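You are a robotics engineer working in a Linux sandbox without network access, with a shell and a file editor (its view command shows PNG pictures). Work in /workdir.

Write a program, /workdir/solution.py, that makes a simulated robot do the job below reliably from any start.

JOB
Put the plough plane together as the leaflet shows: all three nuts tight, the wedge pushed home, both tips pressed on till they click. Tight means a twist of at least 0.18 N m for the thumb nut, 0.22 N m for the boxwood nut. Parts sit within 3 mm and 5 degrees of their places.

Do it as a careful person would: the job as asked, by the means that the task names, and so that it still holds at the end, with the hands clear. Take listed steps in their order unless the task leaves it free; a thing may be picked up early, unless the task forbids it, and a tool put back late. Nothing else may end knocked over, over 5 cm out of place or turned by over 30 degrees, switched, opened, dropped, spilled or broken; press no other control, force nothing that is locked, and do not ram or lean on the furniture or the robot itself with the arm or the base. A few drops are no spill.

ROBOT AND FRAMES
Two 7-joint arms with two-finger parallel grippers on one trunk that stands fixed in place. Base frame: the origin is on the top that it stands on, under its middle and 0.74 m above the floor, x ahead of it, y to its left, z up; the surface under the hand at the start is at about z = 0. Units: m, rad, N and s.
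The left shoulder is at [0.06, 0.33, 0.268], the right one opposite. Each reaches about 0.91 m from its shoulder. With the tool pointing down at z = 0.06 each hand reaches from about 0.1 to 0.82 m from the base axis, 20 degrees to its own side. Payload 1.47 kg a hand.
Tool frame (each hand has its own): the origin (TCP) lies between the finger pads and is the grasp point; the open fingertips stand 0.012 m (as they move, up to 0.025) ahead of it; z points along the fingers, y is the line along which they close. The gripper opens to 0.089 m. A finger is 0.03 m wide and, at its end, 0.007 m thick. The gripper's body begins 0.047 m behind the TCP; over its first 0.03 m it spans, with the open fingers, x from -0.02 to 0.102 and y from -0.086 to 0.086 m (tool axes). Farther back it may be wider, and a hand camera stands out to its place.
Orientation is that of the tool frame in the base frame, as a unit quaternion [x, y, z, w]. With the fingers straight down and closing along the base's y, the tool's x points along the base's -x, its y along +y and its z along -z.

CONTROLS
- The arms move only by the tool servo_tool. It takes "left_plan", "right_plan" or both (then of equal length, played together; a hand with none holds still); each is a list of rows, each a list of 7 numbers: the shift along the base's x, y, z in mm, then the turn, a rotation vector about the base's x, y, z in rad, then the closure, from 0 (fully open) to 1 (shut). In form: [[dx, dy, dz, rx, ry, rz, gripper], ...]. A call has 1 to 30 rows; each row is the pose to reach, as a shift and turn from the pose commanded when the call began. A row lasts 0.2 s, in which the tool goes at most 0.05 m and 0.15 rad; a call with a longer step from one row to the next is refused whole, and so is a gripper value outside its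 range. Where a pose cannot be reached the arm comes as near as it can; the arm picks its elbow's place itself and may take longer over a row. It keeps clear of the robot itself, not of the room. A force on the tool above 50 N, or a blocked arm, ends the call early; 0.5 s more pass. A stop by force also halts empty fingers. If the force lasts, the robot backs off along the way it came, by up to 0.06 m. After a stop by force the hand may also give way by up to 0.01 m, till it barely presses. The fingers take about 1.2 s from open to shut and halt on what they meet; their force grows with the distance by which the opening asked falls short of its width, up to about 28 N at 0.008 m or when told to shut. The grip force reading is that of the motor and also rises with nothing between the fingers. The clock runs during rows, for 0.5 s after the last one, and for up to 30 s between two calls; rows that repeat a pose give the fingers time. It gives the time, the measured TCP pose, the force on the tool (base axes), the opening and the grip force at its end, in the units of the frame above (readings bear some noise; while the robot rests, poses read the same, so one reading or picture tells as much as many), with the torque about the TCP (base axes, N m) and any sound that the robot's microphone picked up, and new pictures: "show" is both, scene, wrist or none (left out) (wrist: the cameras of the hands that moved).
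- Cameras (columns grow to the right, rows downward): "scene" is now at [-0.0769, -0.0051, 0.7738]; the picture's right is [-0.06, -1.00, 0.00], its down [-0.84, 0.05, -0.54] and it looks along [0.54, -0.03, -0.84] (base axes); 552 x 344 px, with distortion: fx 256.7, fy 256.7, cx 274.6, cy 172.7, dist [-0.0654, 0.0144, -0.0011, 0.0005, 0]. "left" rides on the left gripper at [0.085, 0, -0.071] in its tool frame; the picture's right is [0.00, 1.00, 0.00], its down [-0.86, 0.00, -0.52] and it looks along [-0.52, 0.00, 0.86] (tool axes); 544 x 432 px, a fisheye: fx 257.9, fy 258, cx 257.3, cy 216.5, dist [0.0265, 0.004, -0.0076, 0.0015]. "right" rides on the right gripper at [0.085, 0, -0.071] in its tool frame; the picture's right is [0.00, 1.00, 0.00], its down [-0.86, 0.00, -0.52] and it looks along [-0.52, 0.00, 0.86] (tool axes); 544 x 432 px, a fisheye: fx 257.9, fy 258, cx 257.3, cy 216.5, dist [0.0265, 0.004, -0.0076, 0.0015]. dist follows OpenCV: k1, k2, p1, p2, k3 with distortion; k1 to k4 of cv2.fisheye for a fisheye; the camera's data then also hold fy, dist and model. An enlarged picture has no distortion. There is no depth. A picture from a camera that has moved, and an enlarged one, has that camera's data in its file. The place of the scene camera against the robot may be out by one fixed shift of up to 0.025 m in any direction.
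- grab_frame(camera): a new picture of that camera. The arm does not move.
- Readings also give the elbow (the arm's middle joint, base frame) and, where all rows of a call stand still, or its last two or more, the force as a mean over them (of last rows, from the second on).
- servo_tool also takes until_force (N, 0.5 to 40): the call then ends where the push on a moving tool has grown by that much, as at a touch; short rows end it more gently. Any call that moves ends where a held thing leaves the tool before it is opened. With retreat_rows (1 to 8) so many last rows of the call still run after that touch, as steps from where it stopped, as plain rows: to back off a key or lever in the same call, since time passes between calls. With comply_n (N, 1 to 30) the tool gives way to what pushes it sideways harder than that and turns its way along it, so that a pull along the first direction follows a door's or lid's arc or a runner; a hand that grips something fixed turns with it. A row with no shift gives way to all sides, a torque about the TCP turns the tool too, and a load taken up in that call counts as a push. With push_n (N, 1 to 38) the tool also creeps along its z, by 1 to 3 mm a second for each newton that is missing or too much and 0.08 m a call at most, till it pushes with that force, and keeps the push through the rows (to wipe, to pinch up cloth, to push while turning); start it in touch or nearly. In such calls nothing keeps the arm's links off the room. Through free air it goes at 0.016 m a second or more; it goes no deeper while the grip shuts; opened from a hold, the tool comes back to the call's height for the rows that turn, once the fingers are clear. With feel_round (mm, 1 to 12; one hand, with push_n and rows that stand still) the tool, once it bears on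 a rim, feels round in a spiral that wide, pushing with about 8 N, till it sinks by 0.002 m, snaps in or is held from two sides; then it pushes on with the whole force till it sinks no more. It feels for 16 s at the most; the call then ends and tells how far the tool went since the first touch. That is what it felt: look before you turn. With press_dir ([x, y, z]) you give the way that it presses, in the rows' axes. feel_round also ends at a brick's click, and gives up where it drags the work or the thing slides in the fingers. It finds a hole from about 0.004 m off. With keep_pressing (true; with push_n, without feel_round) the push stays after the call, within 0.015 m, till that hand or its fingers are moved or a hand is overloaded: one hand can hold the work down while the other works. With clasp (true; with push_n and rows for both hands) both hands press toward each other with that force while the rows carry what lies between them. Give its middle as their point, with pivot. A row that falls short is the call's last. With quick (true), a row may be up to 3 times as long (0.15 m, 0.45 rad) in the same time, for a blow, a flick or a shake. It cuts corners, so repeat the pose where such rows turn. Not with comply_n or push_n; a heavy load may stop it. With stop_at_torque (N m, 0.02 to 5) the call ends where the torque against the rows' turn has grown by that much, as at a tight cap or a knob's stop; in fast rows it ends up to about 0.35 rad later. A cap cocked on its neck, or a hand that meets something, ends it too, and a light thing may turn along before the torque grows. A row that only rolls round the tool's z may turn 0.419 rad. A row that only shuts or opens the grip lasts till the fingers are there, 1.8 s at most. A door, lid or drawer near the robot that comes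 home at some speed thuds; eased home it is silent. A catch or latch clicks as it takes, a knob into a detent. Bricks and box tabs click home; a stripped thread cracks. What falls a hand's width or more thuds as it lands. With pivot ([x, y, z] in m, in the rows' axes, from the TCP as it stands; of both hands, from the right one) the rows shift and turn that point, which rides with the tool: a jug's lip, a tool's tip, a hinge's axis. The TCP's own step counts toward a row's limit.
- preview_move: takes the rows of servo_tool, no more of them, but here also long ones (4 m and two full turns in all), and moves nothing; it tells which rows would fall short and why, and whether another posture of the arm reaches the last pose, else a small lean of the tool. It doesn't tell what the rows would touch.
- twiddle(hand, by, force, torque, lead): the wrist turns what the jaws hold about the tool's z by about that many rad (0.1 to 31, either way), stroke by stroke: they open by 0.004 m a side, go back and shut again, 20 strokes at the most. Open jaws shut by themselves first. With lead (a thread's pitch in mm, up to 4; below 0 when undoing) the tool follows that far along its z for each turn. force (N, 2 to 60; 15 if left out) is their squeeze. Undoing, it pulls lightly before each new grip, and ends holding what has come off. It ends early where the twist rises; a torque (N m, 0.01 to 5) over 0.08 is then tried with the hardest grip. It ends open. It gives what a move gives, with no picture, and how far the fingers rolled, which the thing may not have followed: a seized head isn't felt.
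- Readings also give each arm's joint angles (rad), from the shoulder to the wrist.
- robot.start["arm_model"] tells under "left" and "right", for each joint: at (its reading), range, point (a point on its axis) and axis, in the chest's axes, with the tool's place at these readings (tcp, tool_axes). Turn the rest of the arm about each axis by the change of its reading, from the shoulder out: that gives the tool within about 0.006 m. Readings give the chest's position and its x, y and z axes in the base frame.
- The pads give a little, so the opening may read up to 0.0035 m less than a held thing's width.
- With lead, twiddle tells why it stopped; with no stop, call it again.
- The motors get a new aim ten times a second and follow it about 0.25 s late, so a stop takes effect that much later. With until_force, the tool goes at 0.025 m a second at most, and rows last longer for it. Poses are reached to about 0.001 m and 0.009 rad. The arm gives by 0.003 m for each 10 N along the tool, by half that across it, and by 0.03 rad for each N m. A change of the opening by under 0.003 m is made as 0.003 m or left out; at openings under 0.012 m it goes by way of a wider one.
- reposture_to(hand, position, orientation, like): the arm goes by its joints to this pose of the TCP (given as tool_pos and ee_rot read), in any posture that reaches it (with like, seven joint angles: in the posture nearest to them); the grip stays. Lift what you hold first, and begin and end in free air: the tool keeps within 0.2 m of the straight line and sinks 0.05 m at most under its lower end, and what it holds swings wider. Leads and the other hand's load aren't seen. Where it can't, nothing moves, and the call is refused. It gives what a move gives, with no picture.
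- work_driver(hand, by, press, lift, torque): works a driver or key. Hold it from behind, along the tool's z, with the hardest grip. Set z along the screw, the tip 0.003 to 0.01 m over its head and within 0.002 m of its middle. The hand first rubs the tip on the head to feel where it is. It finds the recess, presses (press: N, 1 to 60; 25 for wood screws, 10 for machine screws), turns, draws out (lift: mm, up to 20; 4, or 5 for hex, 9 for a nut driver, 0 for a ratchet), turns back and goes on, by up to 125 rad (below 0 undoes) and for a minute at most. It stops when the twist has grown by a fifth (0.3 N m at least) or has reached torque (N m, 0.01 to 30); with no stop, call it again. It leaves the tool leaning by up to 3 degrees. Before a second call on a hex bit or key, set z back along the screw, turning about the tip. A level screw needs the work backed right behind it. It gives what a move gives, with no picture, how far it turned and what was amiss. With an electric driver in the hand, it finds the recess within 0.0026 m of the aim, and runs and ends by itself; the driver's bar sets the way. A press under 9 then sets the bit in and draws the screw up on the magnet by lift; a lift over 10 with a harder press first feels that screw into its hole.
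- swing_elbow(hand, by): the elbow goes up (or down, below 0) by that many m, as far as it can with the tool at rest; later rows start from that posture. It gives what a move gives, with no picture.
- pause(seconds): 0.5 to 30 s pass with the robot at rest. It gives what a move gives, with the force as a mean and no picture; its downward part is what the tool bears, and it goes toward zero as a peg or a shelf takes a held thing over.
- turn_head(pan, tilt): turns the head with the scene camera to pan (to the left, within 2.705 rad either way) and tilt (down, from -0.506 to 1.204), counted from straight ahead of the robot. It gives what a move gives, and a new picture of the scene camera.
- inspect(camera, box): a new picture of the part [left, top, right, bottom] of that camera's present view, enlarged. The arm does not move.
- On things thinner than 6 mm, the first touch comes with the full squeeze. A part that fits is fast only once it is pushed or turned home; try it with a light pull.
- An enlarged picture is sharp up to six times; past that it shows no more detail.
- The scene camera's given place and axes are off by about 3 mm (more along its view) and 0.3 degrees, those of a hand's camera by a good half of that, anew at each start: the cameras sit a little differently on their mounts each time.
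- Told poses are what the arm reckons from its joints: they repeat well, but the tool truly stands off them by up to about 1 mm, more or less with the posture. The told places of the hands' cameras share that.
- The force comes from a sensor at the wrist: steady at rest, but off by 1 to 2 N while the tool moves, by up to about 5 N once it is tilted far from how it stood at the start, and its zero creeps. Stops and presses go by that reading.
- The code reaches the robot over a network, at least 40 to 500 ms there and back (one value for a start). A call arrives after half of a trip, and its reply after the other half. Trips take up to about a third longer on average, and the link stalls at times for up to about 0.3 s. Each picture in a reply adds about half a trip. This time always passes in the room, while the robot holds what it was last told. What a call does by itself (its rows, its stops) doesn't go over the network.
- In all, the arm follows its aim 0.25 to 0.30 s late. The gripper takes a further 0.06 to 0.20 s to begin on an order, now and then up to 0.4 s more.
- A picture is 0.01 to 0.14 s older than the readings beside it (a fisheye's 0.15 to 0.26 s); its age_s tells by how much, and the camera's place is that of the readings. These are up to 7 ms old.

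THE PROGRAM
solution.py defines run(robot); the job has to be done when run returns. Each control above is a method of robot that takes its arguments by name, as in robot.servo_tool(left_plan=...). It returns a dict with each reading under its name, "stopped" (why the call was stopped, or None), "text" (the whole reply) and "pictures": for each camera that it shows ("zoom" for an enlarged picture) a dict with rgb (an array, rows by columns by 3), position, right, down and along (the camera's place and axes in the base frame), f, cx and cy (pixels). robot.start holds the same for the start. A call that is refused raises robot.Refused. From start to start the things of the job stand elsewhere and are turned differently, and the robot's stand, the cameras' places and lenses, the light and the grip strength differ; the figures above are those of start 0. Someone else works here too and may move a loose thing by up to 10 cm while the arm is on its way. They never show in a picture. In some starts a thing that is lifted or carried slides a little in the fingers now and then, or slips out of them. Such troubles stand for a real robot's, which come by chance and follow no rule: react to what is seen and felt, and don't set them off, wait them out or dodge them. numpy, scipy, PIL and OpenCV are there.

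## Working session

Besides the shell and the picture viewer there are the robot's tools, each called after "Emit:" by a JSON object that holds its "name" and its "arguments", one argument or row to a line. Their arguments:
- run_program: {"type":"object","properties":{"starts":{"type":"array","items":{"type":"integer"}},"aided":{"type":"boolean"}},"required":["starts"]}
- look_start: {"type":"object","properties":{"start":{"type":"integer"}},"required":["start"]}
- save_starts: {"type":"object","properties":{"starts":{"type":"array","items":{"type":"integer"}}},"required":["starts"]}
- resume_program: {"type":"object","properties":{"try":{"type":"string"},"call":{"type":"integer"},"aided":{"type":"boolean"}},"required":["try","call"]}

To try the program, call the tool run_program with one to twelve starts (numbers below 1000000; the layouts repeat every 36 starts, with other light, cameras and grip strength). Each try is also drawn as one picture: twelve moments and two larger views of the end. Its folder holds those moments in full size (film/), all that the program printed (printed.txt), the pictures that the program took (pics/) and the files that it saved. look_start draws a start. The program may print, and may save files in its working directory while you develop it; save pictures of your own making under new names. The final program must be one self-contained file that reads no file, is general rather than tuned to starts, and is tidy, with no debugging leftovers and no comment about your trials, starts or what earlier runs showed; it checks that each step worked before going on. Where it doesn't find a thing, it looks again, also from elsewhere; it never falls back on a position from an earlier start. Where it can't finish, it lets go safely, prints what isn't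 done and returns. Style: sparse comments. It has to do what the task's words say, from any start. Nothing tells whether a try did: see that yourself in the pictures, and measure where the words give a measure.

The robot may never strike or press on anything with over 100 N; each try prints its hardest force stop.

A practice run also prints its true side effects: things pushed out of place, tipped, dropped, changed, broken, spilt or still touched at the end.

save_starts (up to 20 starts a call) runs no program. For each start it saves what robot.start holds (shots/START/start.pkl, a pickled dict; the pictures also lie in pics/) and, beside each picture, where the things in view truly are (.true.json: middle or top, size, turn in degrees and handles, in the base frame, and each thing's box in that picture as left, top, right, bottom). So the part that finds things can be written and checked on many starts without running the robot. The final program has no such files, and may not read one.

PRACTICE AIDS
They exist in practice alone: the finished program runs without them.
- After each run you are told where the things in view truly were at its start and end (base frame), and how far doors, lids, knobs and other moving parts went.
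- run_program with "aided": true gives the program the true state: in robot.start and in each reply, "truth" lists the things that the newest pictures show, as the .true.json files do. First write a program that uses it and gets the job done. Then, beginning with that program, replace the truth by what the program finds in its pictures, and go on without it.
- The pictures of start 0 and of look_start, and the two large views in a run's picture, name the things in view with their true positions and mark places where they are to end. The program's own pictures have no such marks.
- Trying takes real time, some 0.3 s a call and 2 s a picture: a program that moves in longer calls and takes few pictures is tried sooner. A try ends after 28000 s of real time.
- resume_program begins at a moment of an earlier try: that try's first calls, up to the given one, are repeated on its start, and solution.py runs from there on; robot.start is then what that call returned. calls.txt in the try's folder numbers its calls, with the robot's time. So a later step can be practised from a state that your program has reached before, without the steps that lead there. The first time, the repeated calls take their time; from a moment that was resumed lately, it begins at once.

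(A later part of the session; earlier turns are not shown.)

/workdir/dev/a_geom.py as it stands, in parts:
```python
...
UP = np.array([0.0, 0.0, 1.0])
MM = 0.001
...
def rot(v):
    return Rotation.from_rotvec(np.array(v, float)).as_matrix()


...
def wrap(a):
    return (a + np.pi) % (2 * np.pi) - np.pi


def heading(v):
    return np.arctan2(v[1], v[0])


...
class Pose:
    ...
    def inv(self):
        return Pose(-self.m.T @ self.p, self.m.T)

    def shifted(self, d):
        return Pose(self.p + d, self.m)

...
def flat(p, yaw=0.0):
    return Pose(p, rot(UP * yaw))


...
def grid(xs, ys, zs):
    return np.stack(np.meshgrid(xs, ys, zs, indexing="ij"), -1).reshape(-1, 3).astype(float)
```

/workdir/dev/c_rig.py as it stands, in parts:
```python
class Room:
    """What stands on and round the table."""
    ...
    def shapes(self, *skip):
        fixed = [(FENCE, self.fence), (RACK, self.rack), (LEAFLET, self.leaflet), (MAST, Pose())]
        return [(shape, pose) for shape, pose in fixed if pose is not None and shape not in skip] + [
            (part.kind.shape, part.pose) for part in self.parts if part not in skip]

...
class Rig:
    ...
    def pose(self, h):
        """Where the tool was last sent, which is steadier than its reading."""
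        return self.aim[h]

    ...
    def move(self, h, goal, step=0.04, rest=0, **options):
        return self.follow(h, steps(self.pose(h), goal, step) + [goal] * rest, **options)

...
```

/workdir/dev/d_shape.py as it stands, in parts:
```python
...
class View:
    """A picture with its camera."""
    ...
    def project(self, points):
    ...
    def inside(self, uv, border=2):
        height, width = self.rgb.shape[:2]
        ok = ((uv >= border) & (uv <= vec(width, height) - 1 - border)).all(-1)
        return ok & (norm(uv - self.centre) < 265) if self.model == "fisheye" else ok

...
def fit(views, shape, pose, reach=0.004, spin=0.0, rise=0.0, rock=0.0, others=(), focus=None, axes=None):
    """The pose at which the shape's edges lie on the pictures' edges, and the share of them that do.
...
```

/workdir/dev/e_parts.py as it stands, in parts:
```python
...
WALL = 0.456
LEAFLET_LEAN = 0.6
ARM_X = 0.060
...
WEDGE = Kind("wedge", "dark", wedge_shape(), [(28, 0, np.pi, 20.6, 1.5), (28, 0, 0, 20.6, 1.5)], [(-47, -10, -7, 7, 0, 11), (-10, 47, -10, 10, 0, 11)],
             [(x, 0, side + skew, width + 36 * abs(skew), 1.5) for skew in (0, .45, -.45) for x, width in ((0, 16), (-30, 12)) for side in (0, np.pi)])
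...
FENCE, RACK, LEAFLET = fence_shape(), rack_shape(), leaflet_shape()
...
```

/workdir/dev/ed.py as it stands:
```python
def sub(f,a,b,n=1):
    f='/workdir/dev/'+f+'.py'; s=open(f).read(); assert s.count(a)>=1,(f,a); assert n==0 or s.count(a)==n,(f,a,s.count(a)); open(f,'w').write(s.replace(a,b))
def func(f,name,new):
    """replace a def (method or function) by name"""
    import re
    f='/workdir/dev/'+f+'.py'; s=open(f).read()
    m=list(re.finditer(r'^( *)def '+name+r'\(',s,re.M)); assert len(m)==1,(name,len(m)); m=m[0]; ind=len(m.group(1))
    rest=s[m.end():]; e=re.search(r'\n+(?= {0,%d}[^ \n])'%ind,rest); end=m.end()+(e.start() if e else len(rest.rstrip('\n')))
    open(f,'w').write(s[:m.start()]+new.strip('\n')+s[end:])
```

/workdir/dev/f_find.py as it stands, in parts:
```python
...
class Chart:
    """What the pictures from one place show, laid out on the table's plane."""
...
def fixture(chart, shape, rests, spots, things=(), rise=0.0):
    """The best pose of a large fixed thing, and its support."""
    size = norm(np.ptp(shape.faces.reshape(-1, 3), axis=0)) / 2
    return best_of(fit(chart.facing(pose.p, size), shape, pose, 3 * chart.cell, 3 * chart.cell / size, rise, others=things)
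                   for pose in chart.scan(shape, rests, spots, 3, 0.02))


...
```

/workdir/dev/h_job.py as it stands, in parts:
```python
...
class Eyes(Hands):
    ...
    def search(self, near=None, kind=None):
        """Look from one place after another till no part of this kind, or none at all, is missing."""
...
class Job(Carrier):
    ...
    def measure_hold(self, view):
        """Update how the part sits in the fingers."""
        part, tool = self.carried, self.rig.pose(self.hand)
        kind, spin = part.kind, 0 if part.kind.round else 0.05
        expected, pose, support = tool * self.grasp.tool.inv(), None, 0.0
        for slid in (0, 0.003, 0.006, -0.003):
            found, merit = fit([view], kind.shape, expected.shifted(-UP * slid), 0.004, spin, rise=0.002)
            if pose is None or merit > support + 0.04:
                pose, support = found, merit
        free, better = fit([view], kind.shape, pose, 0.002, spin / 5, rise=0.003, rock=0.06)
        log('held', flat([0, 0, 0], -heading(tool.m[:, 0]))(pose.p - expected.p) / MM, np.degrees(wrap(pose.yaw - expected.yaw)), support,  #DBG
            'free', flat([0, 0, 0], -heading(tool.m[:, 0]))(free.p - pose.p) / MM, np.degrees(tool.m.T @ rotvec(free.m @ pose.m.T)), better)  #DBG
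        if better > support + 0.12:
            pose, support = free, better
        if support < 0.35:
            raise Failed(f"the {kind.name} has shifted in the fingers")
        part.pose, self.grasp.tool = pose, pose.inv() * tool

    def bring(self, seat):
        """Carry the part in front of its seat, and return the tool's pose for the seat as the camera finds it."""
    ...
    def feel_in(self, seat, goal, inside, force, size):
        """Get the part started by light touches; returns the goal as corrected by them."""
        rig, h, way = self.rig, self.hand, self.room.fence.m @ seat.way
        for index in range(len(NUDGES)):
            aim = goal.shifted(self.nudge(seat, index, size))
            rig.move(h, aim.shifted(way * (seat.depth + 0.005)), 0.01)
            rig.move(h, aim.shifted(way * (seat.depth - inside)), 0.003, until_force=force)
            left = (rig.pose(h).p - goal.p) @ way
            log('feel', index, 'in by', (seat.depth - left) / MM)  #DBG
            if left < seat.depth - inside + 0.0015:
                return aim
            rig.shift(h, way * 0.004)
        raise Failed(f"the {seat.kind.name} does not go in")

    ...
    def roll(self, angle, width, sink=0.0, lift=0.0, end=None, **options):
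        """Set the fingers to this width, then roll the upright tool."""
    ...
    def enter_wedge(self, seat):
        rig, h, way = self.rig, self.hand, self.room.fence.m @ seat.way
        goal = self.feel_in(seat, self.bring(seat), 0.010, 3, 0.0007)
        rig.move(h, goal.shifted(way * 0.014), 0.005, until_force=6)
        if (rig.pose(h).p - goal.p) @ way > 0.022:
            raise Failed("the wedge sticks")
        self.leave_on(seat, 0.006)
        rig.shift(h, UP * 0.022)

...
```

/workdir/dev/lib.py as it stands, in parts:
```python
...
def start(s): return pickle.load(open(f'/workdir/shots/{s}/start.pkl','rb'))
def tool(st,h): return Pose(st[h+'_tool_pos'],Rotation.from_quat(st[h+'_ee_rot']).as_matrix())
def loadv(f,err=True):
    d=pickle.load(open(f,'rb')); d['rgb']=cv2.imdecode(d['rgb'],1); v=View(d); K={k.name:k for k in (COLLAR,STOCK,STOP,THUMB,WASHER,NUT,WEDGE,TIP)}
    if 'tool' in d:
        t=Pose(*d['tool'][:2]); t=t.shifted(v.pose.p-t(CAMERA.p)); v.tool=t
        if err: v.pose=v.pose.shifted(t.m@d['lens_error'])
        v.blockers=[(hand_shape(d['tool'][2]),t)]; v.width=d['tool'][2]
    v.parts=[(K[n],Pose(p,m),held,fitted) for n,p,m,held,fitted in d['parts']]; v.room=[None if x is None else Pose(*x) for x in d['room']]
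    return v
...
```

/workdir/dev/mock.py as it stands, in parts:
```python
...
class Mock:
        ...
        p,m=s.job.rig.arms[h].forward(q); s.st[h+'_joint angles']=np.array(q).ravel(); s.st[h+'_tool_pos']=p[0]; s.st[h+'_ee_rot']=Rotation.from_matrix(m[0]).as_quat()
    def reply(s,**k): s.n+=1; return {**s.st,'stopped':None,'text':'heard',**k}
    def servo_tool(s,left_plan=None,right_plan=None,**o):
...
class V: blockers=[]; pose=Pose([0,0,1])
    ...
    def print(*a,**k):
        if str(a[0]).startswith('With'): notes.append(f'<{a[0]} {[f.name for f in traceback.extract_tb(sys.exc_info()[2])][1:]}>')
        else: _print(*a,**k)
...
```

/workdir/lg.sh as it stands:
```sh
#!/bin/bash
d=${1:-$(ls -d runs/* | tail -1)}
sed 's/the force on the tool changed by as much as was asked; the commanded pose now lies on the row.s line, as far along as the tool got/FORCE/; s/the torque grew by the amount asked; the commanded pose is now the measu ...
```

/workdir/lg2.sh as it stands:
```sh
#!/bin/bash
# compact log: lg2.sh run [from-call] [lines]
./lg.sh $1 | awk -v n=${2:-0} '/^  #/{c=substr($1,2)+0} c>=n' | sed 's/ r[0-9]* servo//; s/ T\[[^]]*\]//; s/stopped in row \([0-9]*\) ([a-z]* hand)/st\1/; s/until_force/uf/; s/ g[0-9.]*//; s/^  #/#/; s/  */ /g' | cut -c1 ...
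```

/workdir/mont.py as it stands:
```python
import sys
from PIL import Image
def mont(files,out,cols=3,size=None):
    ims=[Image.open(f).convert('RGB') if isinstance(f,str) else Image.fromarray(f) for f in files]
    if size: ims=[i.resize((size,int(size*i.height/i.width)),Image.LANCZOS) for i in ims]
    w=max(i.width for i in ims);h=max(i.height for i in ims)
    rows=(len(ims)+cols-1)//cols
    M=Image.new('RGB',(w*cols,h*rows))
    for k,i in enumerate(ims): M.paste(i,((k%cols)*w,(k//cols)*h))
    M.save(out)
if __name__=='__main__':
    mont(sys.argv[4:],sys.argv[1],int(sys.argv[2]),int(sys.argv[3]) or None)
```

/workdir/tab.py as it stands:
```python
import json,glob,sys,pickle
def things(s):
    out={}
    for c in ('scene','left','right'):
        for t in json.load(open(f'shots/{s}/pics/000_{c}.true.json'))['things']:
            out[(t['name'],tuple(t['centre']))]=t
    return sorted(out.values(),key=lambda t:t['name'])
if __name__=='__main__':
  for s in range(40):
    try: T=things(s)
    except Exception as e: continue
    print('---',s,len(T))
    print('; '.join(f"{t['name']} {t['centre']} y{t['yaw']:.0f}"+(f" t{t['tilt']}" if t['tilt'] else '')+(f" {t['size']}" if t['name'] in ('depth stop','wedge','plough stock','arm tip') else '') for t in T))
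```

```bash
cd /workdir && cat > /tmp/e.py <<'EOF'
exec(open('/workdir/dev/ed.py').read())
sub('h_job','goal = self.feel_in(seat, self.bring(seat), 0.010, 3, 0.0007)\n        rig.move(h, goal.shifted(way * 0.014), 0.005, until_force=6)','goal = self.feel_in(seat, self.bring(seat), 0.018, 2, 0.0014)\n        rig.move(h, goal.shifted(way * 0.014), 0.003, until_force=5)')
sub('h_job','(seat.depth - inside)), 0.003, until_force=force)','(seat.depth - inside)), 0.0006 * force, until_force=force)')
sub('h_job','''            found, merit = fit([view], kind.shape, expected.shifted(-UP * slid), 0.004, spin, rise=0.002)''','''            found, merit = fit([view], kind.shape, expected.shifted(-UP * slid), 0.008 if kind is WEDGE else 0.004, spin, rise=0.002)''')
sub('h_job','''        free, better = fit([view], kind.shape, pose, 0.002, spin / 5, rise=0.003, rock=0.06)''','''        free, better = fit([view], kind.shape, pose, 0.003, spin / 5, rise=0.003, rock=(0.002, 0.08) if kind is WEDGE else 0.06,
                           axes=rot(UP * heading(tool.m[:, 0])))''')
sub('h_job','if better > support + 0.12:','if better > support + 0.12 or kind is WEDGE:')
EOF
python3 /tmp/e.py; ./lg2.sh runs/028_start96 0 40; python3 -c "
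from tab import things
for t in things(24): print(t['name'],t['centre'],t['yaw'],t.get('size'))"
```

```text
fence [ 0.38 0.20 -0.02] [(array([ 0.38, 0.19, -0.00]), (0.84)), (array([ 0.38, 0.19, -0.00]), (0.66))]
#4 t7.7 right=22 p[0.381,-0.2341,0.4336] F[0.3,0.2,0.2] w0.0887
#5 t8.8 right=2 p[0.3802,-0.2491,0.4382] F[0.0,0.1,0.2] w0.0887
#6 t14.0 left=22 p[0.3321,0.5168,0.4374] F[-0.2,-0.1,0.0] w0.0887
leaflet [ 0.50 0.03 -0.00] 0.53
rack [ 0.19 0.10 -0.00] 0.78
noticed brass washer [189.13 98.72 17.00] 0.00; brass washer [150.31 59.96 17.00] 0.00; stock [471.82 407.07 -0.00] 0.85; wedge [578.26 313.56 -0.00] 0.89; thumb nut [278
checkpoint 0 after call 14
== pick spacer collar [0.53 0.16 0.00] [((0.19), 'right', (0, 0)), ((0.21), 'left', (0, 0))]
calib right [-0.44 0.09 -3.79] 0.95
 TRUTH new spacer collar [476.00 115.00 6.00] yaw -28.0 tilt 1
#17 t32.8 right=15 p[0.5313,0.1608,0.074] F[-0.1,-0.2,0.3] w0.0887
 TRUTH new spacer collar [462.00 103.00 6.00] yaw -31.0 tilt 0
#18 t34.5 right=1 p[0.5314,0.1604,0.0735] F[0.2,-0.2,0.1] w0.0447
look spacer collar [ 1.99 2.56 -0.00] 0.0 0.01 tilt 0.0 [space truth-seen [ -6.30 -84.91 -0.00] tilt 0]
FAILED the spacer collar is not where it was ['pick:1553', 'take:1401', 'close_look:1362']
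#20 t39.4 right=15 p[0.3808,-0.2486,0.4379] F[0.0,-0.1,-0.1] w0.0447
calib left [-1.29 0.51 -0.10] 0.95
#23 t44.5 left=13 p[0.5302,0.162,0.2009] F[0.0,0.0,-0.1] w0.0887
noticed brass washer [189.13 98.72 17.00] 0.00; brass washer [150.31 59.96 17.00] 0.00; stock [471.82 407.07 -0.00] 0.85; wedge [578.26 313.56 -0.00] 0.89; thumb nut [278
== pick spacer collar [0.46 0.10 0.00] [((0.01), 'left', (0, 0)), ((0.03), 'left', (0, 0))]
#25 t49.7 left=6 p[0.4626,0.1035,0.0728] F[0.3,0.1,0.0] w0.0887
#26 t52.3 left=1 p[0.4631,0.103,0.0731] F[0.1,0.1,0.0] w0.0452
look spacer collar [-0.27 -0.27 0.00] -0.0 0.73 tilt 0.0 [space truth-seen [-0.04 0.64 -0.00] tilt 0]
#28 t55.5 left=6 uf=6 p[0.4621,0.1033,0.029] F[0.0,0.0,0.2] w0.0452
#29 t56.8 left=1 p[0.4622,0.1028,0.0285] F[0.1,0.1,0.4] w0.0377
#30 t59.4 left=7 p[0.4196,0.2295,0.165] F[0.2,-0.1,0.0] w0.0377
fence [ 1.29 0.19 -0.00] 0.08 0.78
held [0.49 0.29 0.85] 0.0 0.74 free [-0.01 -0.02 -0.00] [-0.14 -0.05 -0.00] 0.75
target [ 0.28 0.01 -0.00] 0.0 0.84
 z-free [-0.23 0.07 -0.44] 0.81
#33 t62.8 left=2 p[0.4207,0.23,0.1461] F[0.1,0.0,-0.2] w0.0377
#34 t64.5 left=5 uf=5 p[0.4213,0.2303,0.1336] F[0.3,0.0,0.0] w0.0377
feel 0 in by 7.0
#35 t68.0 left=14 uf=18 p[0.4215,0.2304,0.0669] F[0.2,0.0,3.0] w0.0377
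lift 1.0 short by [0.94 1.20 1.10]
#36 t69.3 left=1 p[0.4216,0.2303,0.0668] F[0.3,1.1,4.5] w0.0447
#37 t70.7 left=3 p[0.4202,0.2305,0.1531] F[0.7,-0.1,-0.1] w0.0447
target [0.60 0.03 0.00] 0.0 0.75
 z-free [ 0.41 -0.11 0.68] 0.77
arm tip [0.216, 0.211, 0.009] -58.0 [0.015, 0.015, 0.017]
arm tip [0.289, 0.195, 0.009] -164.0 [0.015, 0.015, 0.017]
boxwood nut [0.034, 0.108, 0.008] -121.0 [0.039, 0.039, 0.016]
boxwood nut [0.312, 0.048, 0.008] 71.0 [0.039, 0.039, 0.016]
brass washer [0.191, 0.099, 0.019] -135.0 [0.035, 0.035, 0.004]
brass washer [0.152, 0.06, 0.019] -135.0 [0.035, 0.035, 0.004]
depth stop [0.258, 0.247, 0.009] -64.0 [0.044, 0.048, 0.018]
leaflet [0.591, -0.052, 0.133] -135.0 [0.42, 0.193, 0.265]
plough fence [0.393, 0.173, 0.061] -135.0 [0.2, 0.074, 0.105]
plough stock [0.471, 0.409, 0.02] 54.0 [0.2, 0.068, 0.04]
spacer collar [0.531, 0.162, 0.006] -35.0 [0.037, 0.037, 0.012]
spacer collar [0.526, 0.079, 0.006] -61.0 [0.037, 0.037, 0.012]
thumb nut [0.28, -0.079, 0.008] 164.0 [0.026, 0.026, 0.015]
wedge [0.578, 0.314, 0.006] 178.0 [0.094, 0.021, 0.011]
```

```bash
cd /workdir && cat > /tmp/l.py <<'EOF'
PIECES=('a_geom','b_arm','d_shape','e_parts')
exec(open('/workdir/dev/lib.py').read())
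from tab import things
import re
for f in sorted(glob.glob('runs/02[7-9]_start*/ck0.pkl')+glob.glob('runs/03*_start*/ck0.pkl')):
    n=int(re.search(r'start(\d+)',f).group(1)); d=pickle.load(open(f,'rb')); t=[t for t in things(n%36) if t['name']=='leaflet']
    if not t or d['room'][2] is None: print(f,'none',bool(t)); continue
    t=t[0]; T=flat([*t['centre'][:2],0],np.radians(t['yaw'])); E=Pose(*d['room'][2]); F=Pose(*d['room'][0])
    print(f,n%36,T.inv()(E.p)/MM,round(np.degrees(wrap(E.yaw-T.yaw)),1),F.inv()(T.p)/MM, round(np.degrees(wrap(F.yaw-T.yaw)),1))
EOF
python3 /tmp/l.py; ./lg2.sh runs/028_start96 37 20; ls runs/028_start96 | head -50
```

```text
runs/027_start73/ck0.pkl 1 [  4.13 -95.39  -0.  ] -0.8 [-75.79 316.74   0.  ] 0.2
runs/027_start79/ck0.pkl 7 [ -8.93 -96.64  -0.  ] 1.6 [ 62.69 336.82   0.  ] 2.3
runs/027_start85/ck0.pkl 13 [ -7.43 -97.2   -0.  ] 0.7 [ 83.25 323.22   0.  ] -0.9
runs/027_start91/ck0.pkl 19 [ -8.15 -95.33  -0.  ] 0.5 [ 39.88 338.55   0.  ] -0.0
runs/028_start101/ck0.pkl 29 [   4.   -123.95   -0.  ] 0.5 [  9.42 339.75   0.  ] 1.3
runs/028_start107/ck0.pkl 35 [  4.54 -93.22  -0.  ] -1.2 [-60.18 341.47   0.  ] -1.9
runs/028_start108/ck0.pkl 0 [ 10.65 -97.26  -0.  ] -2.4 [ 95.99 330.22   0.  ] -3.1
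runs/028_start74/ck0.pkl 2 [ -8.7  -97.56  -0.  ] 0.7 [ 18.46 310.08   0.  ] 4.2
runs/028_start81/ck0.pkl 9 [   2.7  -123.81   -0.  ] 0.7 [-47.85 341.73   0.  ] -0.8
runs/028_start82/ck0.pkl 10 [-10.63 -92.54  -0.  ] 0.8 [ 54.37 314.74   0.  ] 2.1
runs/028_start89/ck0.pkl 17 [  -3.44 -122.44   -0.  ] 0.0 [ -0.95 315.09   0.  ] 0.4
runs/028_start96/ck0.pkl 24 [   3.49 -121.48   -0.  ] 0.5 [ 16.58 320.19   0.  ] -0.2
runs/030_start107/ck0.pkl 35 [  4.53 -93.24  -0.  ] -1.2 [-60.12 341.48   0.  ] -1.9
runs/030_start108/ck0.pkl 0 [ 10.66 -97.28  -0.  ] -2.3 [ 96.02 330.23   0.  ] -3.1
runs/030_start81/ck0.pkl 9 [   2.71 -123.84   -0.  ] 0.7 [-47.85 341.73   0.  ] -0.8
runs/030_start89/ck0.pkl 17 [ 11.12 -92.88  -0.  ] -0.1 [ -0.98 315.07   0.  ] 0.4
#37 t70.7 left=3 p[0.4202,0.2305,0.1531] F[0.7,-0.1,-0.1] w0.0447
target [0.60 0.03 0.00] 0.0 0.75
 z-free [ 0.41 -0.11 0.68] 0.77
gap spacer collar [ 0.04 0.02 -0.03] 0.53 [space truth-seen [-0.70 0.67 0.03] tilt 0] 
checkpoint 1 after call 38
== pick spacer collar [0.53 0.08 0.00] []
#39 t81.5 left=12 p[0.333,0.5174,0.4388] F[0.2,0.0,0.0] w0.0447
#40 t85.0 right=13 p[0.3114,0.0471,0.0724] F[0.0,-0.1,0.0] w0.0447
#41 t86.5 right=1 p[0.3116,0.047,0.0725] F[-0.2,0.0,-0.3] w0.0476
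look boxwood nut [0.70 1.02 0.00] 0.0 0.67 tilt 0.0 [boxwo truth-seen [ 1.16 -0.82 -0.00] tilt 0]
#43 t89.5 right=6 uf=6 p[0.3116,0.0482,0.0266] F[-0.3,-0.1,0.1] w0.0476
#44 t91.4 right=1 p[0.3118,0.0483,0.0266] F[-0.3,-0.4,0.2] w0.0397
#45 t93.9 right=5 p[0.3576,-0.0041,0.0518] F[0.0,0.3,0.2] w0.0397
 TRUTH new boxwood nut [358.00 -4.00 8.00] yaw 71.0 tilt 0
#46 t96.3 right=7 uf=4 p[0.3579,-0.0043,0.0265] F[0.1,0.1,0.5] w0.0397 st7: FORCE
#47 t97.7 right=1 p[0.3579,-0.0043,0.0264] F[-0.2,-0.2,0.2] w0.0476
#48 t98.8 right=2 p[0.3574,-0.0047,0.0724] F[-0.1,-0.2,0.3] w0.0476
== pick spacer collar [0.53 0.08 0.00] []
#49 t103.9 right=1 p[0.3575,-0.0045,0.0723] F[-0.3,0.0,-0.2] w0.0476
look boxwood nut [0.09 0.18 0.00] -0.0 0.64 tilt 0.0 [boxwo truth-seen [ 1.10 -0.27 0.00] tilt 0]
calls.txt
ck0.pkl
ck1.pkl
film
film.png
log.txt
o019_look.jpg
o027_look.jpg
o032_bring.jpg
o038_gap.jpg
o042_look.jpg
o050_look.jpg
o058_look.jpg
o066_look.jpg
o074_look.jpg
o082_look.jpg
o090_look.jpg
o098_look.jpg
o106_look.jpg
o114_look.jpg
o122_look.jpg
o130_look.jpg
o138_look.jpg
o146_look.jpg
pics
printed.txt
solution.py
v001.pkl
v002.pkl
v003.pkl
v007.pkl
v008.pkl
v009.pkl
v010.pkl
v011.pkl
v012.pkl
v013.pkl
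v014.pkl
v015.pkl
v016.pkl
v019.pkl
v021.pkl
v022.pkl
v024.pkl
v027.pkl
v031.pkl
v032.pkl
v038.pkl
v042.pkl
v050.pkl
```

```bash
cd /workdir && cat > /tmp/l2.py <<'EOF'
PIECES=('a_geom','b_arm','d_shape','e_parts')
exec(open('/workdir/dev/lib.py').read())
from tab import things
ims=[]
for r,n in(('028_start96',24),('028_start101',29)):
    d=pickle.load(open(f'runs/{r}/ck0.pkl','rb')); E=Pose(*d['room'][2]); t=[t for t in things(n) if t['name']=='leaflet'][0]; T=flat([*t['centre'][:2],0],np.radians(t['yaw']))*Pose([0,-.0965,0])
    st=start(n); v=View(st['pictures']['scene'])
    V=[loadv(f) for f in sorted(glob.glob(f'runs/{r}/v0*.pkl'))[3:11]]
    v=max(V,key=lambda v:v.inside(v.project(T(grid(np.linspace(-.2,.2,9),[0,.05],[0,.05])))).sum()); v.pose=v.pose.shifted(d['misc'][2]['scene'])
    im=v.rgb.copy()
    for P,c in((E,(255,0,0)),(T,(0,255,0))):
        q=v.project(P(LEAFLET.faces.reshape(-1,3)[[0,1,2,5]])); cv2.polylines(im,[np.int32(q)],True,c,1)
    ims.append(im)
from PIL import Image
for i,im in enumerate(ims): Image.fromarray(im).save(f'/tmp/lf{i}.png')
EOF
python3 /tmp/l2.py && python3 mont.py /tmp/m.png 2 700 /tmp/lf0.png /tmp/lf1.png shots/24/pics/*scene.png shots/29/pics/*scene.png
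```

```text
(no output)
```

View /tmp/m.png

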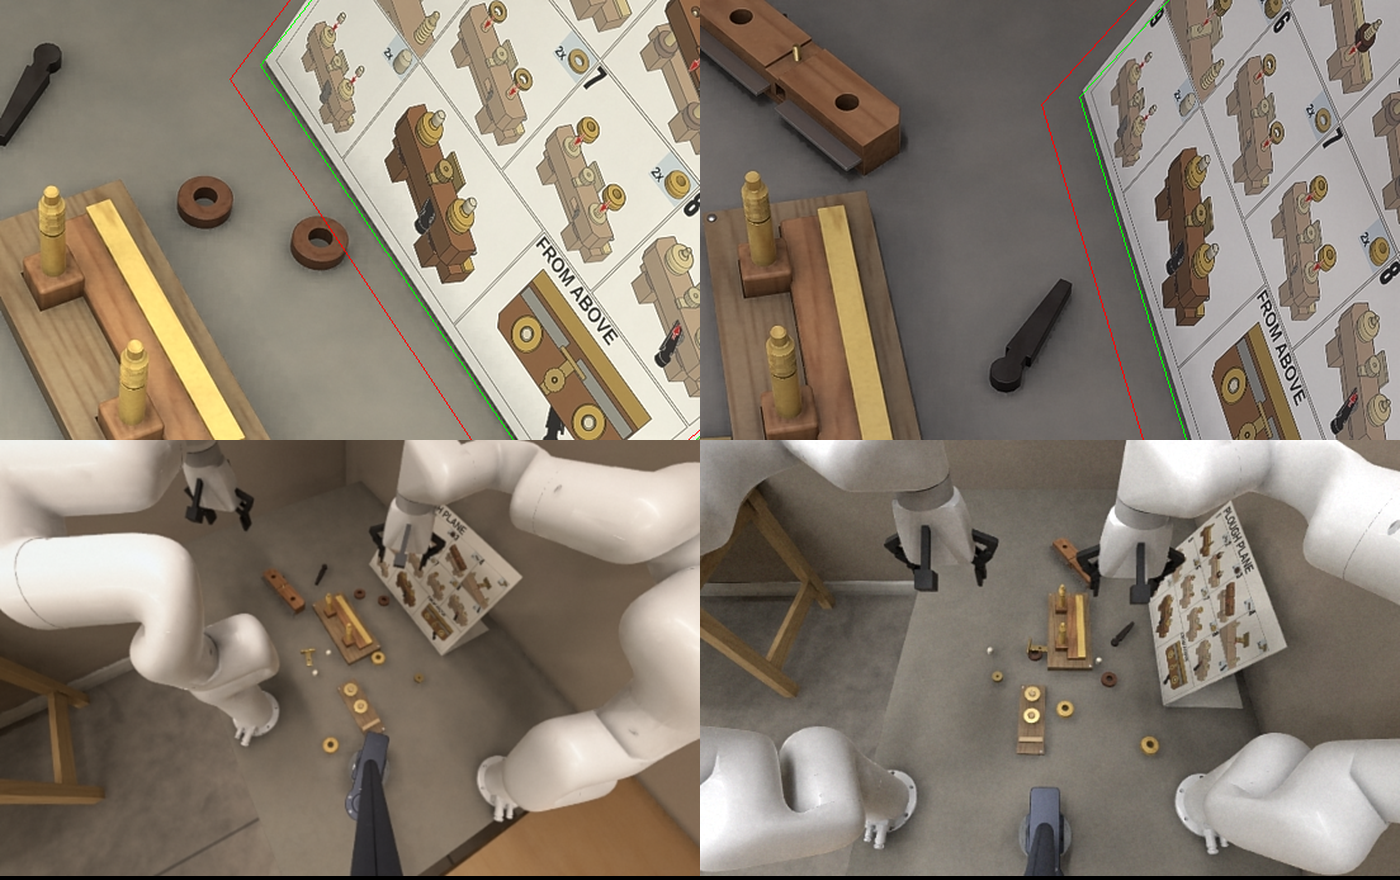

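```bash
cd /workdir && cat > /tmp/l3.py <<'EOF'
PIECES=('a_geom','b_arm','d_shape','e_parts')
exec(open('/workdir/dev/lib.py').read())
from tab import things
from PIL import Image
for i,n in enumerate((24,29,9,0)):
    t=[t for t in things(n) if t['name']=='leaflet'][0]; T=flat([*t['centre'][:2],0],np.radians(t['yaw']))*Pose([0,-.0965,0])
    st=start(n); v=View(st['pictures']['scene']); s=4
    im=cv2.resize(v.rgb,None,fx=s,fy=s,interpolation=cv2.INTER_CUBIC)
    for L,a,c in((.321,.6,(255,0,0)),(.297,.468,(0,255,0))):
        P=np.array([(-.21,0,0),(.21,0,0),(.21,L*np.sin(a),L*np.cos(a)),(-.21,L*np.sin(a),L*np.cos(a))])
        P=np.vstack([np.linspace(a_,b_,10) for a_,b_ in zip(P,np.roll(P,-1,0))])
        q=(v.project(T(P))+.5)*s-.5; cv2.polylines(im,[np.int32(q)],True,c,1)
    c=np.int32(q.mean(0)); Image.fromarray(im[max(0,c[1]-400):c[1]+400,max(0,c[0]-400):c[0]+400]).save(f'/tmp/lf{i}.png')
EOF
python3 /tmp/l3.py && python3 mont.py /tmp/m.png 2 640 /tmp/lf?.png
```

```text
(no output)
```

View /tmp/m.png

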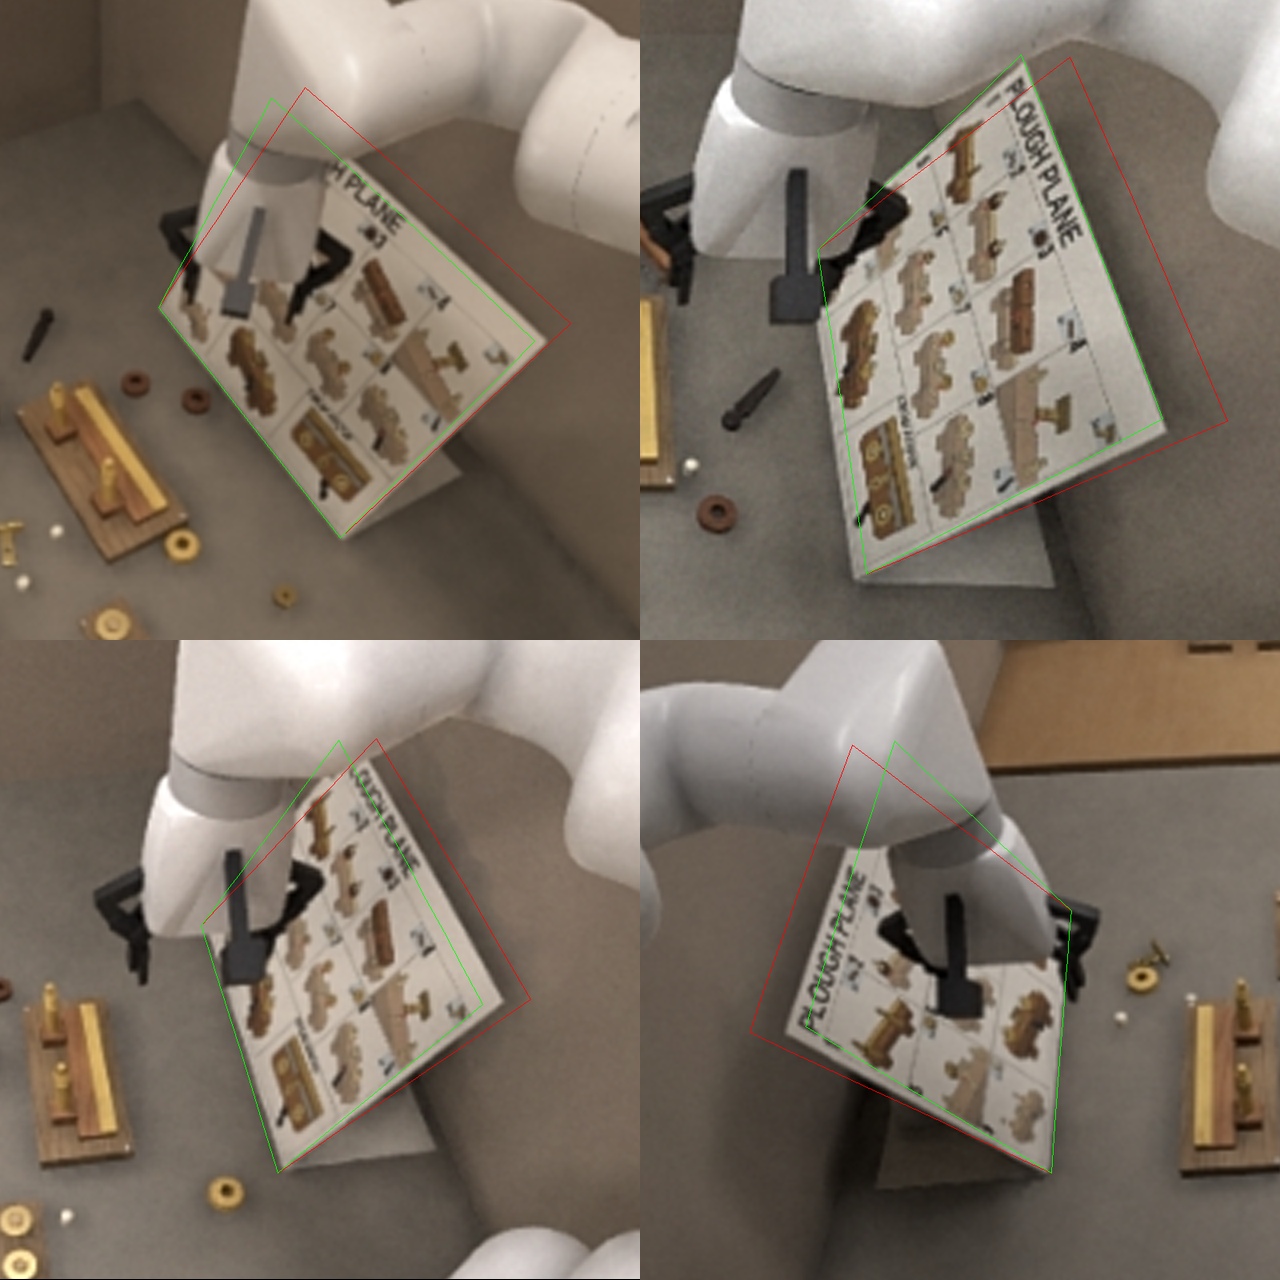

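```bash
cd /workdir && cat > /tmp/e.py <<'EOF'
exec(open('/workdir/dev/ed.py').read())
sub('e_parts','LEAFLET_LEAN = 0.6','LEAFLET_LEAN = np.radians(30)')
sub('mock',"'text':'heard'","'text':'heard: snap'")
EOF
python3 /tmp/e.py; cat > /tmp/l4.py <<'EOF'
PIECES=('a_geom','b_arm','d_shape','e_parts','c_rig','f_find')
exec(open('/workdir/dev/lib.py').read())
from tab import things
import re
for f in sorted(glob.glob('runs/02[78]_start*/ck0.pkl')):
    n=int(re.search(r'start(\d+)',f).group(1)); d=pickle.load(open(f,'rb')); t=[t for t in things(n%36) if t['name']=='leaflet'][0]
    T=flat([*t['centre'][:2],0],np.radians(t['yaw'])); F=Pose(*d['room'][0]); r=f[:-8]
    V=[v for v in (loadv(g) for g in sorted(glob.glob(r+'/v0*.pkl'))[3:11]) if not hasattr(v,'tool')]
    for v in V: v.pose=v.pose.shifted(d['misc'][2]['scene'])
    room=Room(); room.fence=F
    chart=Chart(V,F([0,.25,0]),.75,.004,room.shapes())
    rests = [flat([0, 0, 0], F.yaw + a) for a in np.arange(-0.3, 0.31, 0.02)]
    E,s=fixture(chart, LEAFLET, rests, F(grid(np.arange(-.3, .3, .008), np.arange(.12, .32, .008), [0])))
    print(n%36,len(V),T.inv()(E.p)/MM,round(np.degrees(wrap(E.yaw-T.yaw)),1),round(s,2))
EOF
python3 /tmp/l4.py; (python3 dev/mock.py $(seq 0 17) > /tmp/mk1.txt 2>&1 &) ; python3 dev/mock.py $(seq 18 35) > /tmp/mk2.txt 2>&1; sleep 20; cat /tmp/mk1.txt /tmp/mk2.txt | cut -c1-260
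```

```text
1 8 [ -3.2  -95.95  -0.  ] 0.1 0.9
7 8 [ -3.18 -94.07  -0.  ] 0.0 0.92
13 8 [-10.85 -91.57  -0.  ] -0.4 0.99
19 8 [ -2.23 -93.79  -0.  ] 0.1 0.85
29 8 [-12.81 -88.83  -0.  ] -0.2 0.99
35 8 [ -3.14 -93.5   -0.  ] 0.0 0.99
0 8 [  0.94 -94.79  -0.  ] -0.3 0.99
2 8 [ -9.99 -96.19  -0.  ] -0.3 0.9
9 8 [-16.79 -86.77  -0.  ] -0.2 0.95
10 8 [-10.39 -91.87  -0.  ] 0.1 0.97
17 8 [ 15.1 -87.7  -0. ] 0.7 0.96
24 8 [ -3.68 -92.69  -0.  ] -0.2 0.87
Still running in the background as job /tmp/bash_jobs.1000/27dd49dd62a0 (pid 6784).
```

```bash
cd /workdir && cat /tmp/mk1.txt /tmp/mk2.txt | cut -c1-230; ./lg2.sh runs/028_start82 0 60 | cut -c1-200
```

```text
0 t706 n235 j0 cpu55 (np.float64(0.01), 'boxwood nut', 'left', 'move') r r r l Fr/4.2 r r0.15 l/5.2 r/5.2 r l l 
1 t690 n231 j2 cpu58 (np.float64(0.031), 'boxwood nut', 'left', 'travel') r r r r r/4.2 r r0.15 r/5.2 Fr/5.2 r r r 
2 t745 n261 j2 cpu44 (np.float64(0.013), 'thumb nut', 'left', 'travel') l l Fl Fl Fl/3.7 l l l/5.2 Fl/5.2 r r l 
3 t713 n237 j0 cpu39 (np.float64(0.018), 'spacer collar', 'right', 'travel') l r0.15 l l-0.25 l/4.2 l l l/5.2 r/5.2 Fl l l 
4 t699 n233 j2 cpu30 (np.float64(0.022), 'stock', 'left', 'travel') r r l r r/4.2 r r0.15 l/5.2 Fr/5.2 r r r 
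5 t676 n224 j2 cpu28 (np.float64(0.017), 'stock', 'right', 'travel') l r l0.15 l l/4.2 l l l/5.2 l/5.2 l0.3 l l 
6 t693 n232 j0 cpu29 (np.float64(0.027), 'boxwood nut', 'left', 'take') l r Fl l l/4.2 l l l/5.2 l/5.2 l l l 
7 t675 n230 j0 cpu28 (np.float64(0.015), 'thumb nut', 'left', 'travel') l l l0.15 l Fl/4.2 l l l/5.2 l/5.2 l l l 
8 t725 n240 j2 cpu38 (np.float64(0.017), 'depth stop', 'left', 'travel') r r r l l/4.2 r r0.15 r/5.2 l/5.2 Fr r r 
9 t714 n240 j0 cpu40 (np.float64(0.016), 'thumb nut', 'left', 'travel') l l l l Fl/4.2 l l l/5.2 l/5.2 Fl l l 
10 t735 n251 j1 cpu38 (np.float64(0.014), 'wedge', 'right', 'travel') l Fl l l l/4.2 l l l/5.2 Fl/5.2 Fl l l0.15 
11 t694 n232 j0 cpu37 (np.float64(0.017), 'wedge', 'right', 'travel') l0.15 l0.15 l-0.25 l l/4.2 l l l/5.2 l/5.2 Fl l l 
12 t694 n227 j0 cpu27 (np.float64(0.037), 'arm tip', 'left', 'take') l r l l l/4.2 l l l/5.2 l/5.2 r l l 
13 t706 n234 j0 cpu39 (np.float64(0.016), 'wedge', 'right', 'travel') l r l l l/4.2 l l l/5.2 l/5.2 Fl l l0.15 
14 t695 n233 j0 cpu36 (np.float64(0.04), 'arm tip', 'left', 'take') l l l0.15 l l/4.2 l l l/5.2 l/5.2 Fl l l0.3 
15 t709 n242 j0 cpu31 (np.float64(0.018), 'spacer collar', 'right', 'travel') r Fl l0.15 l l/4.2 l l r/5.2 Fl/5.2 l l l 
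16 t688 n231 j0 cpu31 (np.float64(0.026), 'wedge', 'right', 'travel') l l0.15 Fl l l/4.2 l l l/5.2 l/5.2 r r l 
17 t710 n238 j1 cpu38 (np.float64(0.012), 'spacer collar', 'right', 'travel') r Fr0.15 r Fr l/4.2 r r0.15 r/5.2 r/5.2 r r r0.15 
18 t716 n238 j1 cpu61 (np.float64(0.013), 'end', 'right', 'travel') l r Fl l l/4.2 l l l/5.2 l/5.2 r0.15 l r 
19 t673 n224 j2 cpu52 (np.float64(0.03), 'boxwood nut', 'left', 'travel') l l0.15 l0.15 l l/4.2 l l l/5.2 l/5.2 r l l 
20 t682 n229 j0 cpu31 (np.float64(0.028), 'arm tip', 'left', 'take') l0.15 Fl l l l/4.2 l l l/5.2 l/5.2 l l l 
21 t705 n239 j0 cpu37 (np.float64(0.014), 'arm tip', 'right', 'travel') l l r-0.25 l l/3.7 l l l/5.2 r/5.2 l l Fl0.3 
22 t693 n232 j0 cpu27 (np.float64(0.018), 'arm tip', 'left', 'travel') l Fl l l l/4.2 l l l/5.2 l/5.2 l l l0.15 
23 t677 n229 j0 cpu31 (np.float64(0.031), 'boxwood nut', 'left', 'travel') l l Fl l l/4.2 l l l/5.2 l/5.2 l l l 
24 t680 n229 j2 cpu31 (np.float64(0.01), 'boxwood nut', 'right', 'travel') l l0.15 l r r/4.2 r r r/5.2 r/5.2 l l0.3 l-0.25 
25 t719 n239 j0 cpu32 (np.float64(0.016), 'boxwood nut', 'left', 'take') l r Fl Fl l/4.2 l l l/5.2 l/5.2 l0.15 l l 
26 t682 n236 j4 cpu40 (np.float64(0.012), 'arm tip', 'left', 'travel') r r-0.25 r r r/3.7 r r r/5.2 r/5.2 Fr r l0.15 
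27 t686 n230 j2 cpu32 (np.float64(0.032), 'depth stop', 'left', 'take') l r0.3 l0.15 l l/4.2 l l l/5.2 l/5.2 l l l 
28 t668 n223 j0 cpu58 (np.float64(0.007), 'spacer collar', 'right', 'travel') r r0.3 l l l/4.2 l l l/5.2 l/5.2 l l l 
29 t716 n242 j1 cpu37 (np.float64(0.019), 'boxwood nut', 'left', 'travel') Fl l r0.15 l l/4.2 l l l/5.2 Fl/5.2 l l l 
30 t694 n233 j1 cpu69 (np.float64(0.024), 'wedge', 'right', 'travel') r r r r0.15 l/4.2 r r0.15 r/5.2 r/5.2 Fr r r 
31 t704 n239 j1 cpu36 (np.float64(0.03), 'arm tip', 'left', 'travel') l0.15 Fl l l l/4.2 l l l/5.2 l/5.2 Fl l l 
32 t707 n238 j0 cpu28 (np.float64(0.014), 'arm tip', 'left', 'move') l l0.3 Fl l l/4.2 l l l/5.2 l/5.2 l Fl l 
33 t684 n230 j0 cpu26 (np.float64(0.013), 'brass washer', 'left', 'travel') r r0.3 r l0.3 l/4.2 r r0.15 r/5.2 r/5.2 r Fr r 
34 t677 n236 j2 cpu31 (np.float64(0.025), 'boxwood nut', 'left', 'travel') l l0.15 l0.3 l l/3.7 l l l/5.2 Fl/5.2 r l0.3 l 
35 t680 n227 j2 cpu27 (np.float64(0.023), 'spacer collar', 'right', 'take') r r r r0.15 l/4.2 r r0.15 l/5.2 l/5.2 r r r 
fence [ 0.49 -0.04 -0.01] [(array([ 0.50, -0.03, -0.00]), (0.8)), (array([ 0.50, -0.04, -0.00]), (0.64))]
#4 t8.0 right=23 p[0.3952,-0.3131,0.4169] F[-0.2,0.2,-0.1] w0.0888
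#5 t9.4 right=4 p[0.3898,-0.3297,0.4377] F[0.0,-0.1,-0.1] w0.0888
#6 t14.5 left=22 p[0.3598,0.4175,0.388] F[0.3,-0.2,0.2] w0.0888
#7 t16.9 left=9 p[0.3319,0.5159,0.438] F[-0.3,-0.2,0.4] w0.0888
leaflet [ 0.46 -0.26 -0.00] 0.53
rack [0.31 0.03 0.00] 0.78
noticed brass washer [305.64 33.48 17.00] 0.00; brass washer [250.83 33.40 17.00] 0.00; wedge [ 599.20 -138.85 0.00] 0.93; arm tip [ 413.45 -212.17 -0.00] 0.94; spacer co
calib right [-0.66 2.23 -0.69] 0.97
#18 t36.3 right=13 p[0.6701,-0.041,0.2004] F[0.1,-0.3,0.4] w0.0888
noticed brass washer [305.64 33.48 17.00] 0.00; brass washer [250.83 33.40 17.00] 0.00; wedge [ 599.20 -138.85 0.00] 0.93; arm tip [ 413.45 -212.17 -0.00] 0.94; spacer co
checkpoint 0 after call 19
== pick spacer collar [0.53 0.08 0.00] [((0.15), 'left', (0, 0)), ((0.16), 'left', (0, 0))]
#20 t44.8 right=13 p[0.3889,-0.3296,0.4376] F[0.2,-0.1,-0.2] w0.0888
calib left [-0.26 -1.94 0.78] 0.94
#23 t49.3 left=16 p[0.5291,0.0802,0.0737] F[0.1,0.0,0.4] w0.0888
#24 t50.7 left=1 p[0.5292,0.0803,0.0736] F[0.1,-0.1,0.4] w0.0447
look spacer collar [0.14 1.30 0.00] 0.0 0.68 tilt 0.0 [space truth-seen [ 0.01 0.19 -0.00] tilt 0]
#26 t53.6 left=6 uf=6 p[0.5297,0.0821,0.0292] F[-0.2,0.1,0.6] w0.0447
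#27 t55.0 left=1 p[0.5299,0.082,0.029] F[0.0,0.1,0.5] w0.0375
#28 t57.4 left=7 p[0.5602,-0.036,0.166] F[-0.2,0.1,0.3] w0.0375
fence [-1.53 2.03 -0.00] -0.26 0.77
held [ 0.49 -0.10 0.11] 0.0 0.74 free [ 0.15 -0.08 0.14] [-0.65 0.22 -0.00] 0.75
target [ 1.17 -0.57 -0.00] -0.0 0.75
 z-free [-0.13 0.07 -0.26] 0.74
#31 t59.9 left=2 p[0.5597,-0.0353,0.1463] F[-0.2,-0.2,0.8] w0.0375
#32 t61.5 left=5 uf=5 p[0.5595,-0.0348,0.1347] F[0.0,-0.1,0.7] w0.0375
feel 0 in by 7.0
#33 t64.9 left=14 uf=18 p[0.5602,-0.0351,0.0671] F[0.8,0.0,3.4] w0.0375
lift 0.5 short by [ 0.10 -0.55 0.55]
#34 t66.1 left=1 p[0.5603,-0.0353,0.0669] F[-0.9,0.6,4.4] w0.0453
#35 t67.3 left=3 p[0.56,-0.0347,0.1535] F[-0.1,0.0,0.3] w0.0453
target [ 0.37 -0.09 0.00] -0.0 0.76
 z-free [ 0.64 -0.35 1.14] 0.8
gap spacer collar [-0.13 -0.24 0.17] 0.49 [space truth-seen [ 0.02 -0.27 -0.17] tilt 0] 
checkpoint 1 after call 36
== pick spacer collar [ 0.38 0.02 -0.00] [((1.78), 'left', (0, -0.011)), ((1.82), 'left', (0.3, 0))]
FAILED no hand canet at the depth stop ['pick:1551', 'fetch:1535', 'take:1394']
#37 t73.2 left=1 p[0.5602,-0.0348,0.1535] F[0.0,-0.1,0.6] w0.0513
#38 t74.2 left=2 p[0.5591,-0.0349,0.1986] F[0.2,-0.2,0.1] w0.0513
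== pick spacer collar [ 0.38 0.02 -0.00] [((1.78), 'left', (0, -0.011)), ((1.82), 'left', (0.3, 0))]
FAILED no hand canet at the depth stop ['pick:1551', 'fetch:1535', 'take:1394']
#39 t76.1 left=1 p[0.5592,-0.0351,0.1986] F[0.0,-0.2,0.5] w0.0573
#40 t77.1 left=2 p[0.5594,-0.0346,0.2435] F[0.0,0.0,0.1] w0.0573
== pick spacer collar [ 0.38 0.02 -0.00] [((1.78), 'left', (0, -0.011)), ((1.82), 'left', (0.3, 0))]
FAILED no hand canet at the depth stop ['pick:1551', 'fetch:1535', 'take:1394']
#41 t79.2 left=1 p[0.5596,-0.0346,0.2434] F[0.3,-0.2,0.3] w0.0633
#42 t80.4 left=2 p[0.5592,-0.0344,0.2891] F[0.0,-0.2,0.3] w0.0633
== pick spacer collar [ 0.38 0.02 -0.00] [((1.78), 'left', (0, -0.011)), ((1.82), 'left', (0.3, 0))]
FAILED no hand canet at the depth stop ['pick:1551', 'fetch:1535', 'take:1394']
#43 t82.3 left=1 p[0.5592,-0.0344,0.2888] F[0.1,-0.3,0.3] w0.0693
#44 t83.3 left=2 p[0.5593,-0.0343,0.3335] F[-0.2,-0.2,0.4] w0.0693
== pick spacer collar [ 0.38 0.02 -0.00] [((1.78), 'left', (0, -0.011)), ((1.82), 'left', (0.3, 0))]
FAILED no hand canet at the depth stop ['pick:1551', 'fetch:1535', 'take:1394']
#45 t85.2 left=1 p[0.5593,-0.0344,0.3337] F[-0.1,-0.3,0.5] w0.0753
#46 t86.3 left=2 p[0.5595,-0.0352,0.3784] F[0.0,0.1,0.7] w0.0753
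== pick spacer collar [ 0.38 0.02 -0.00] [((1.78), 'left', (0, -0.011)), ((1.82), 'left', (0.3, 0))]
FAILED no hand canet at the depth stop ['pick:1551', 'fetch:1535', 'take:1394']
#47 t89.2 left=1 p[0.5593,-0.0349,0.3791] F[0.2,0.0,0.5] w0.0813
#48 t90.0 left=2 p[0.5593,-0.0349,0.3789] F[0.3,0.0,0.6] w0.0813 left hand out of reach, approached as far as the arm can: row 1 (row 1: the arm is stretched; short by 0.
```

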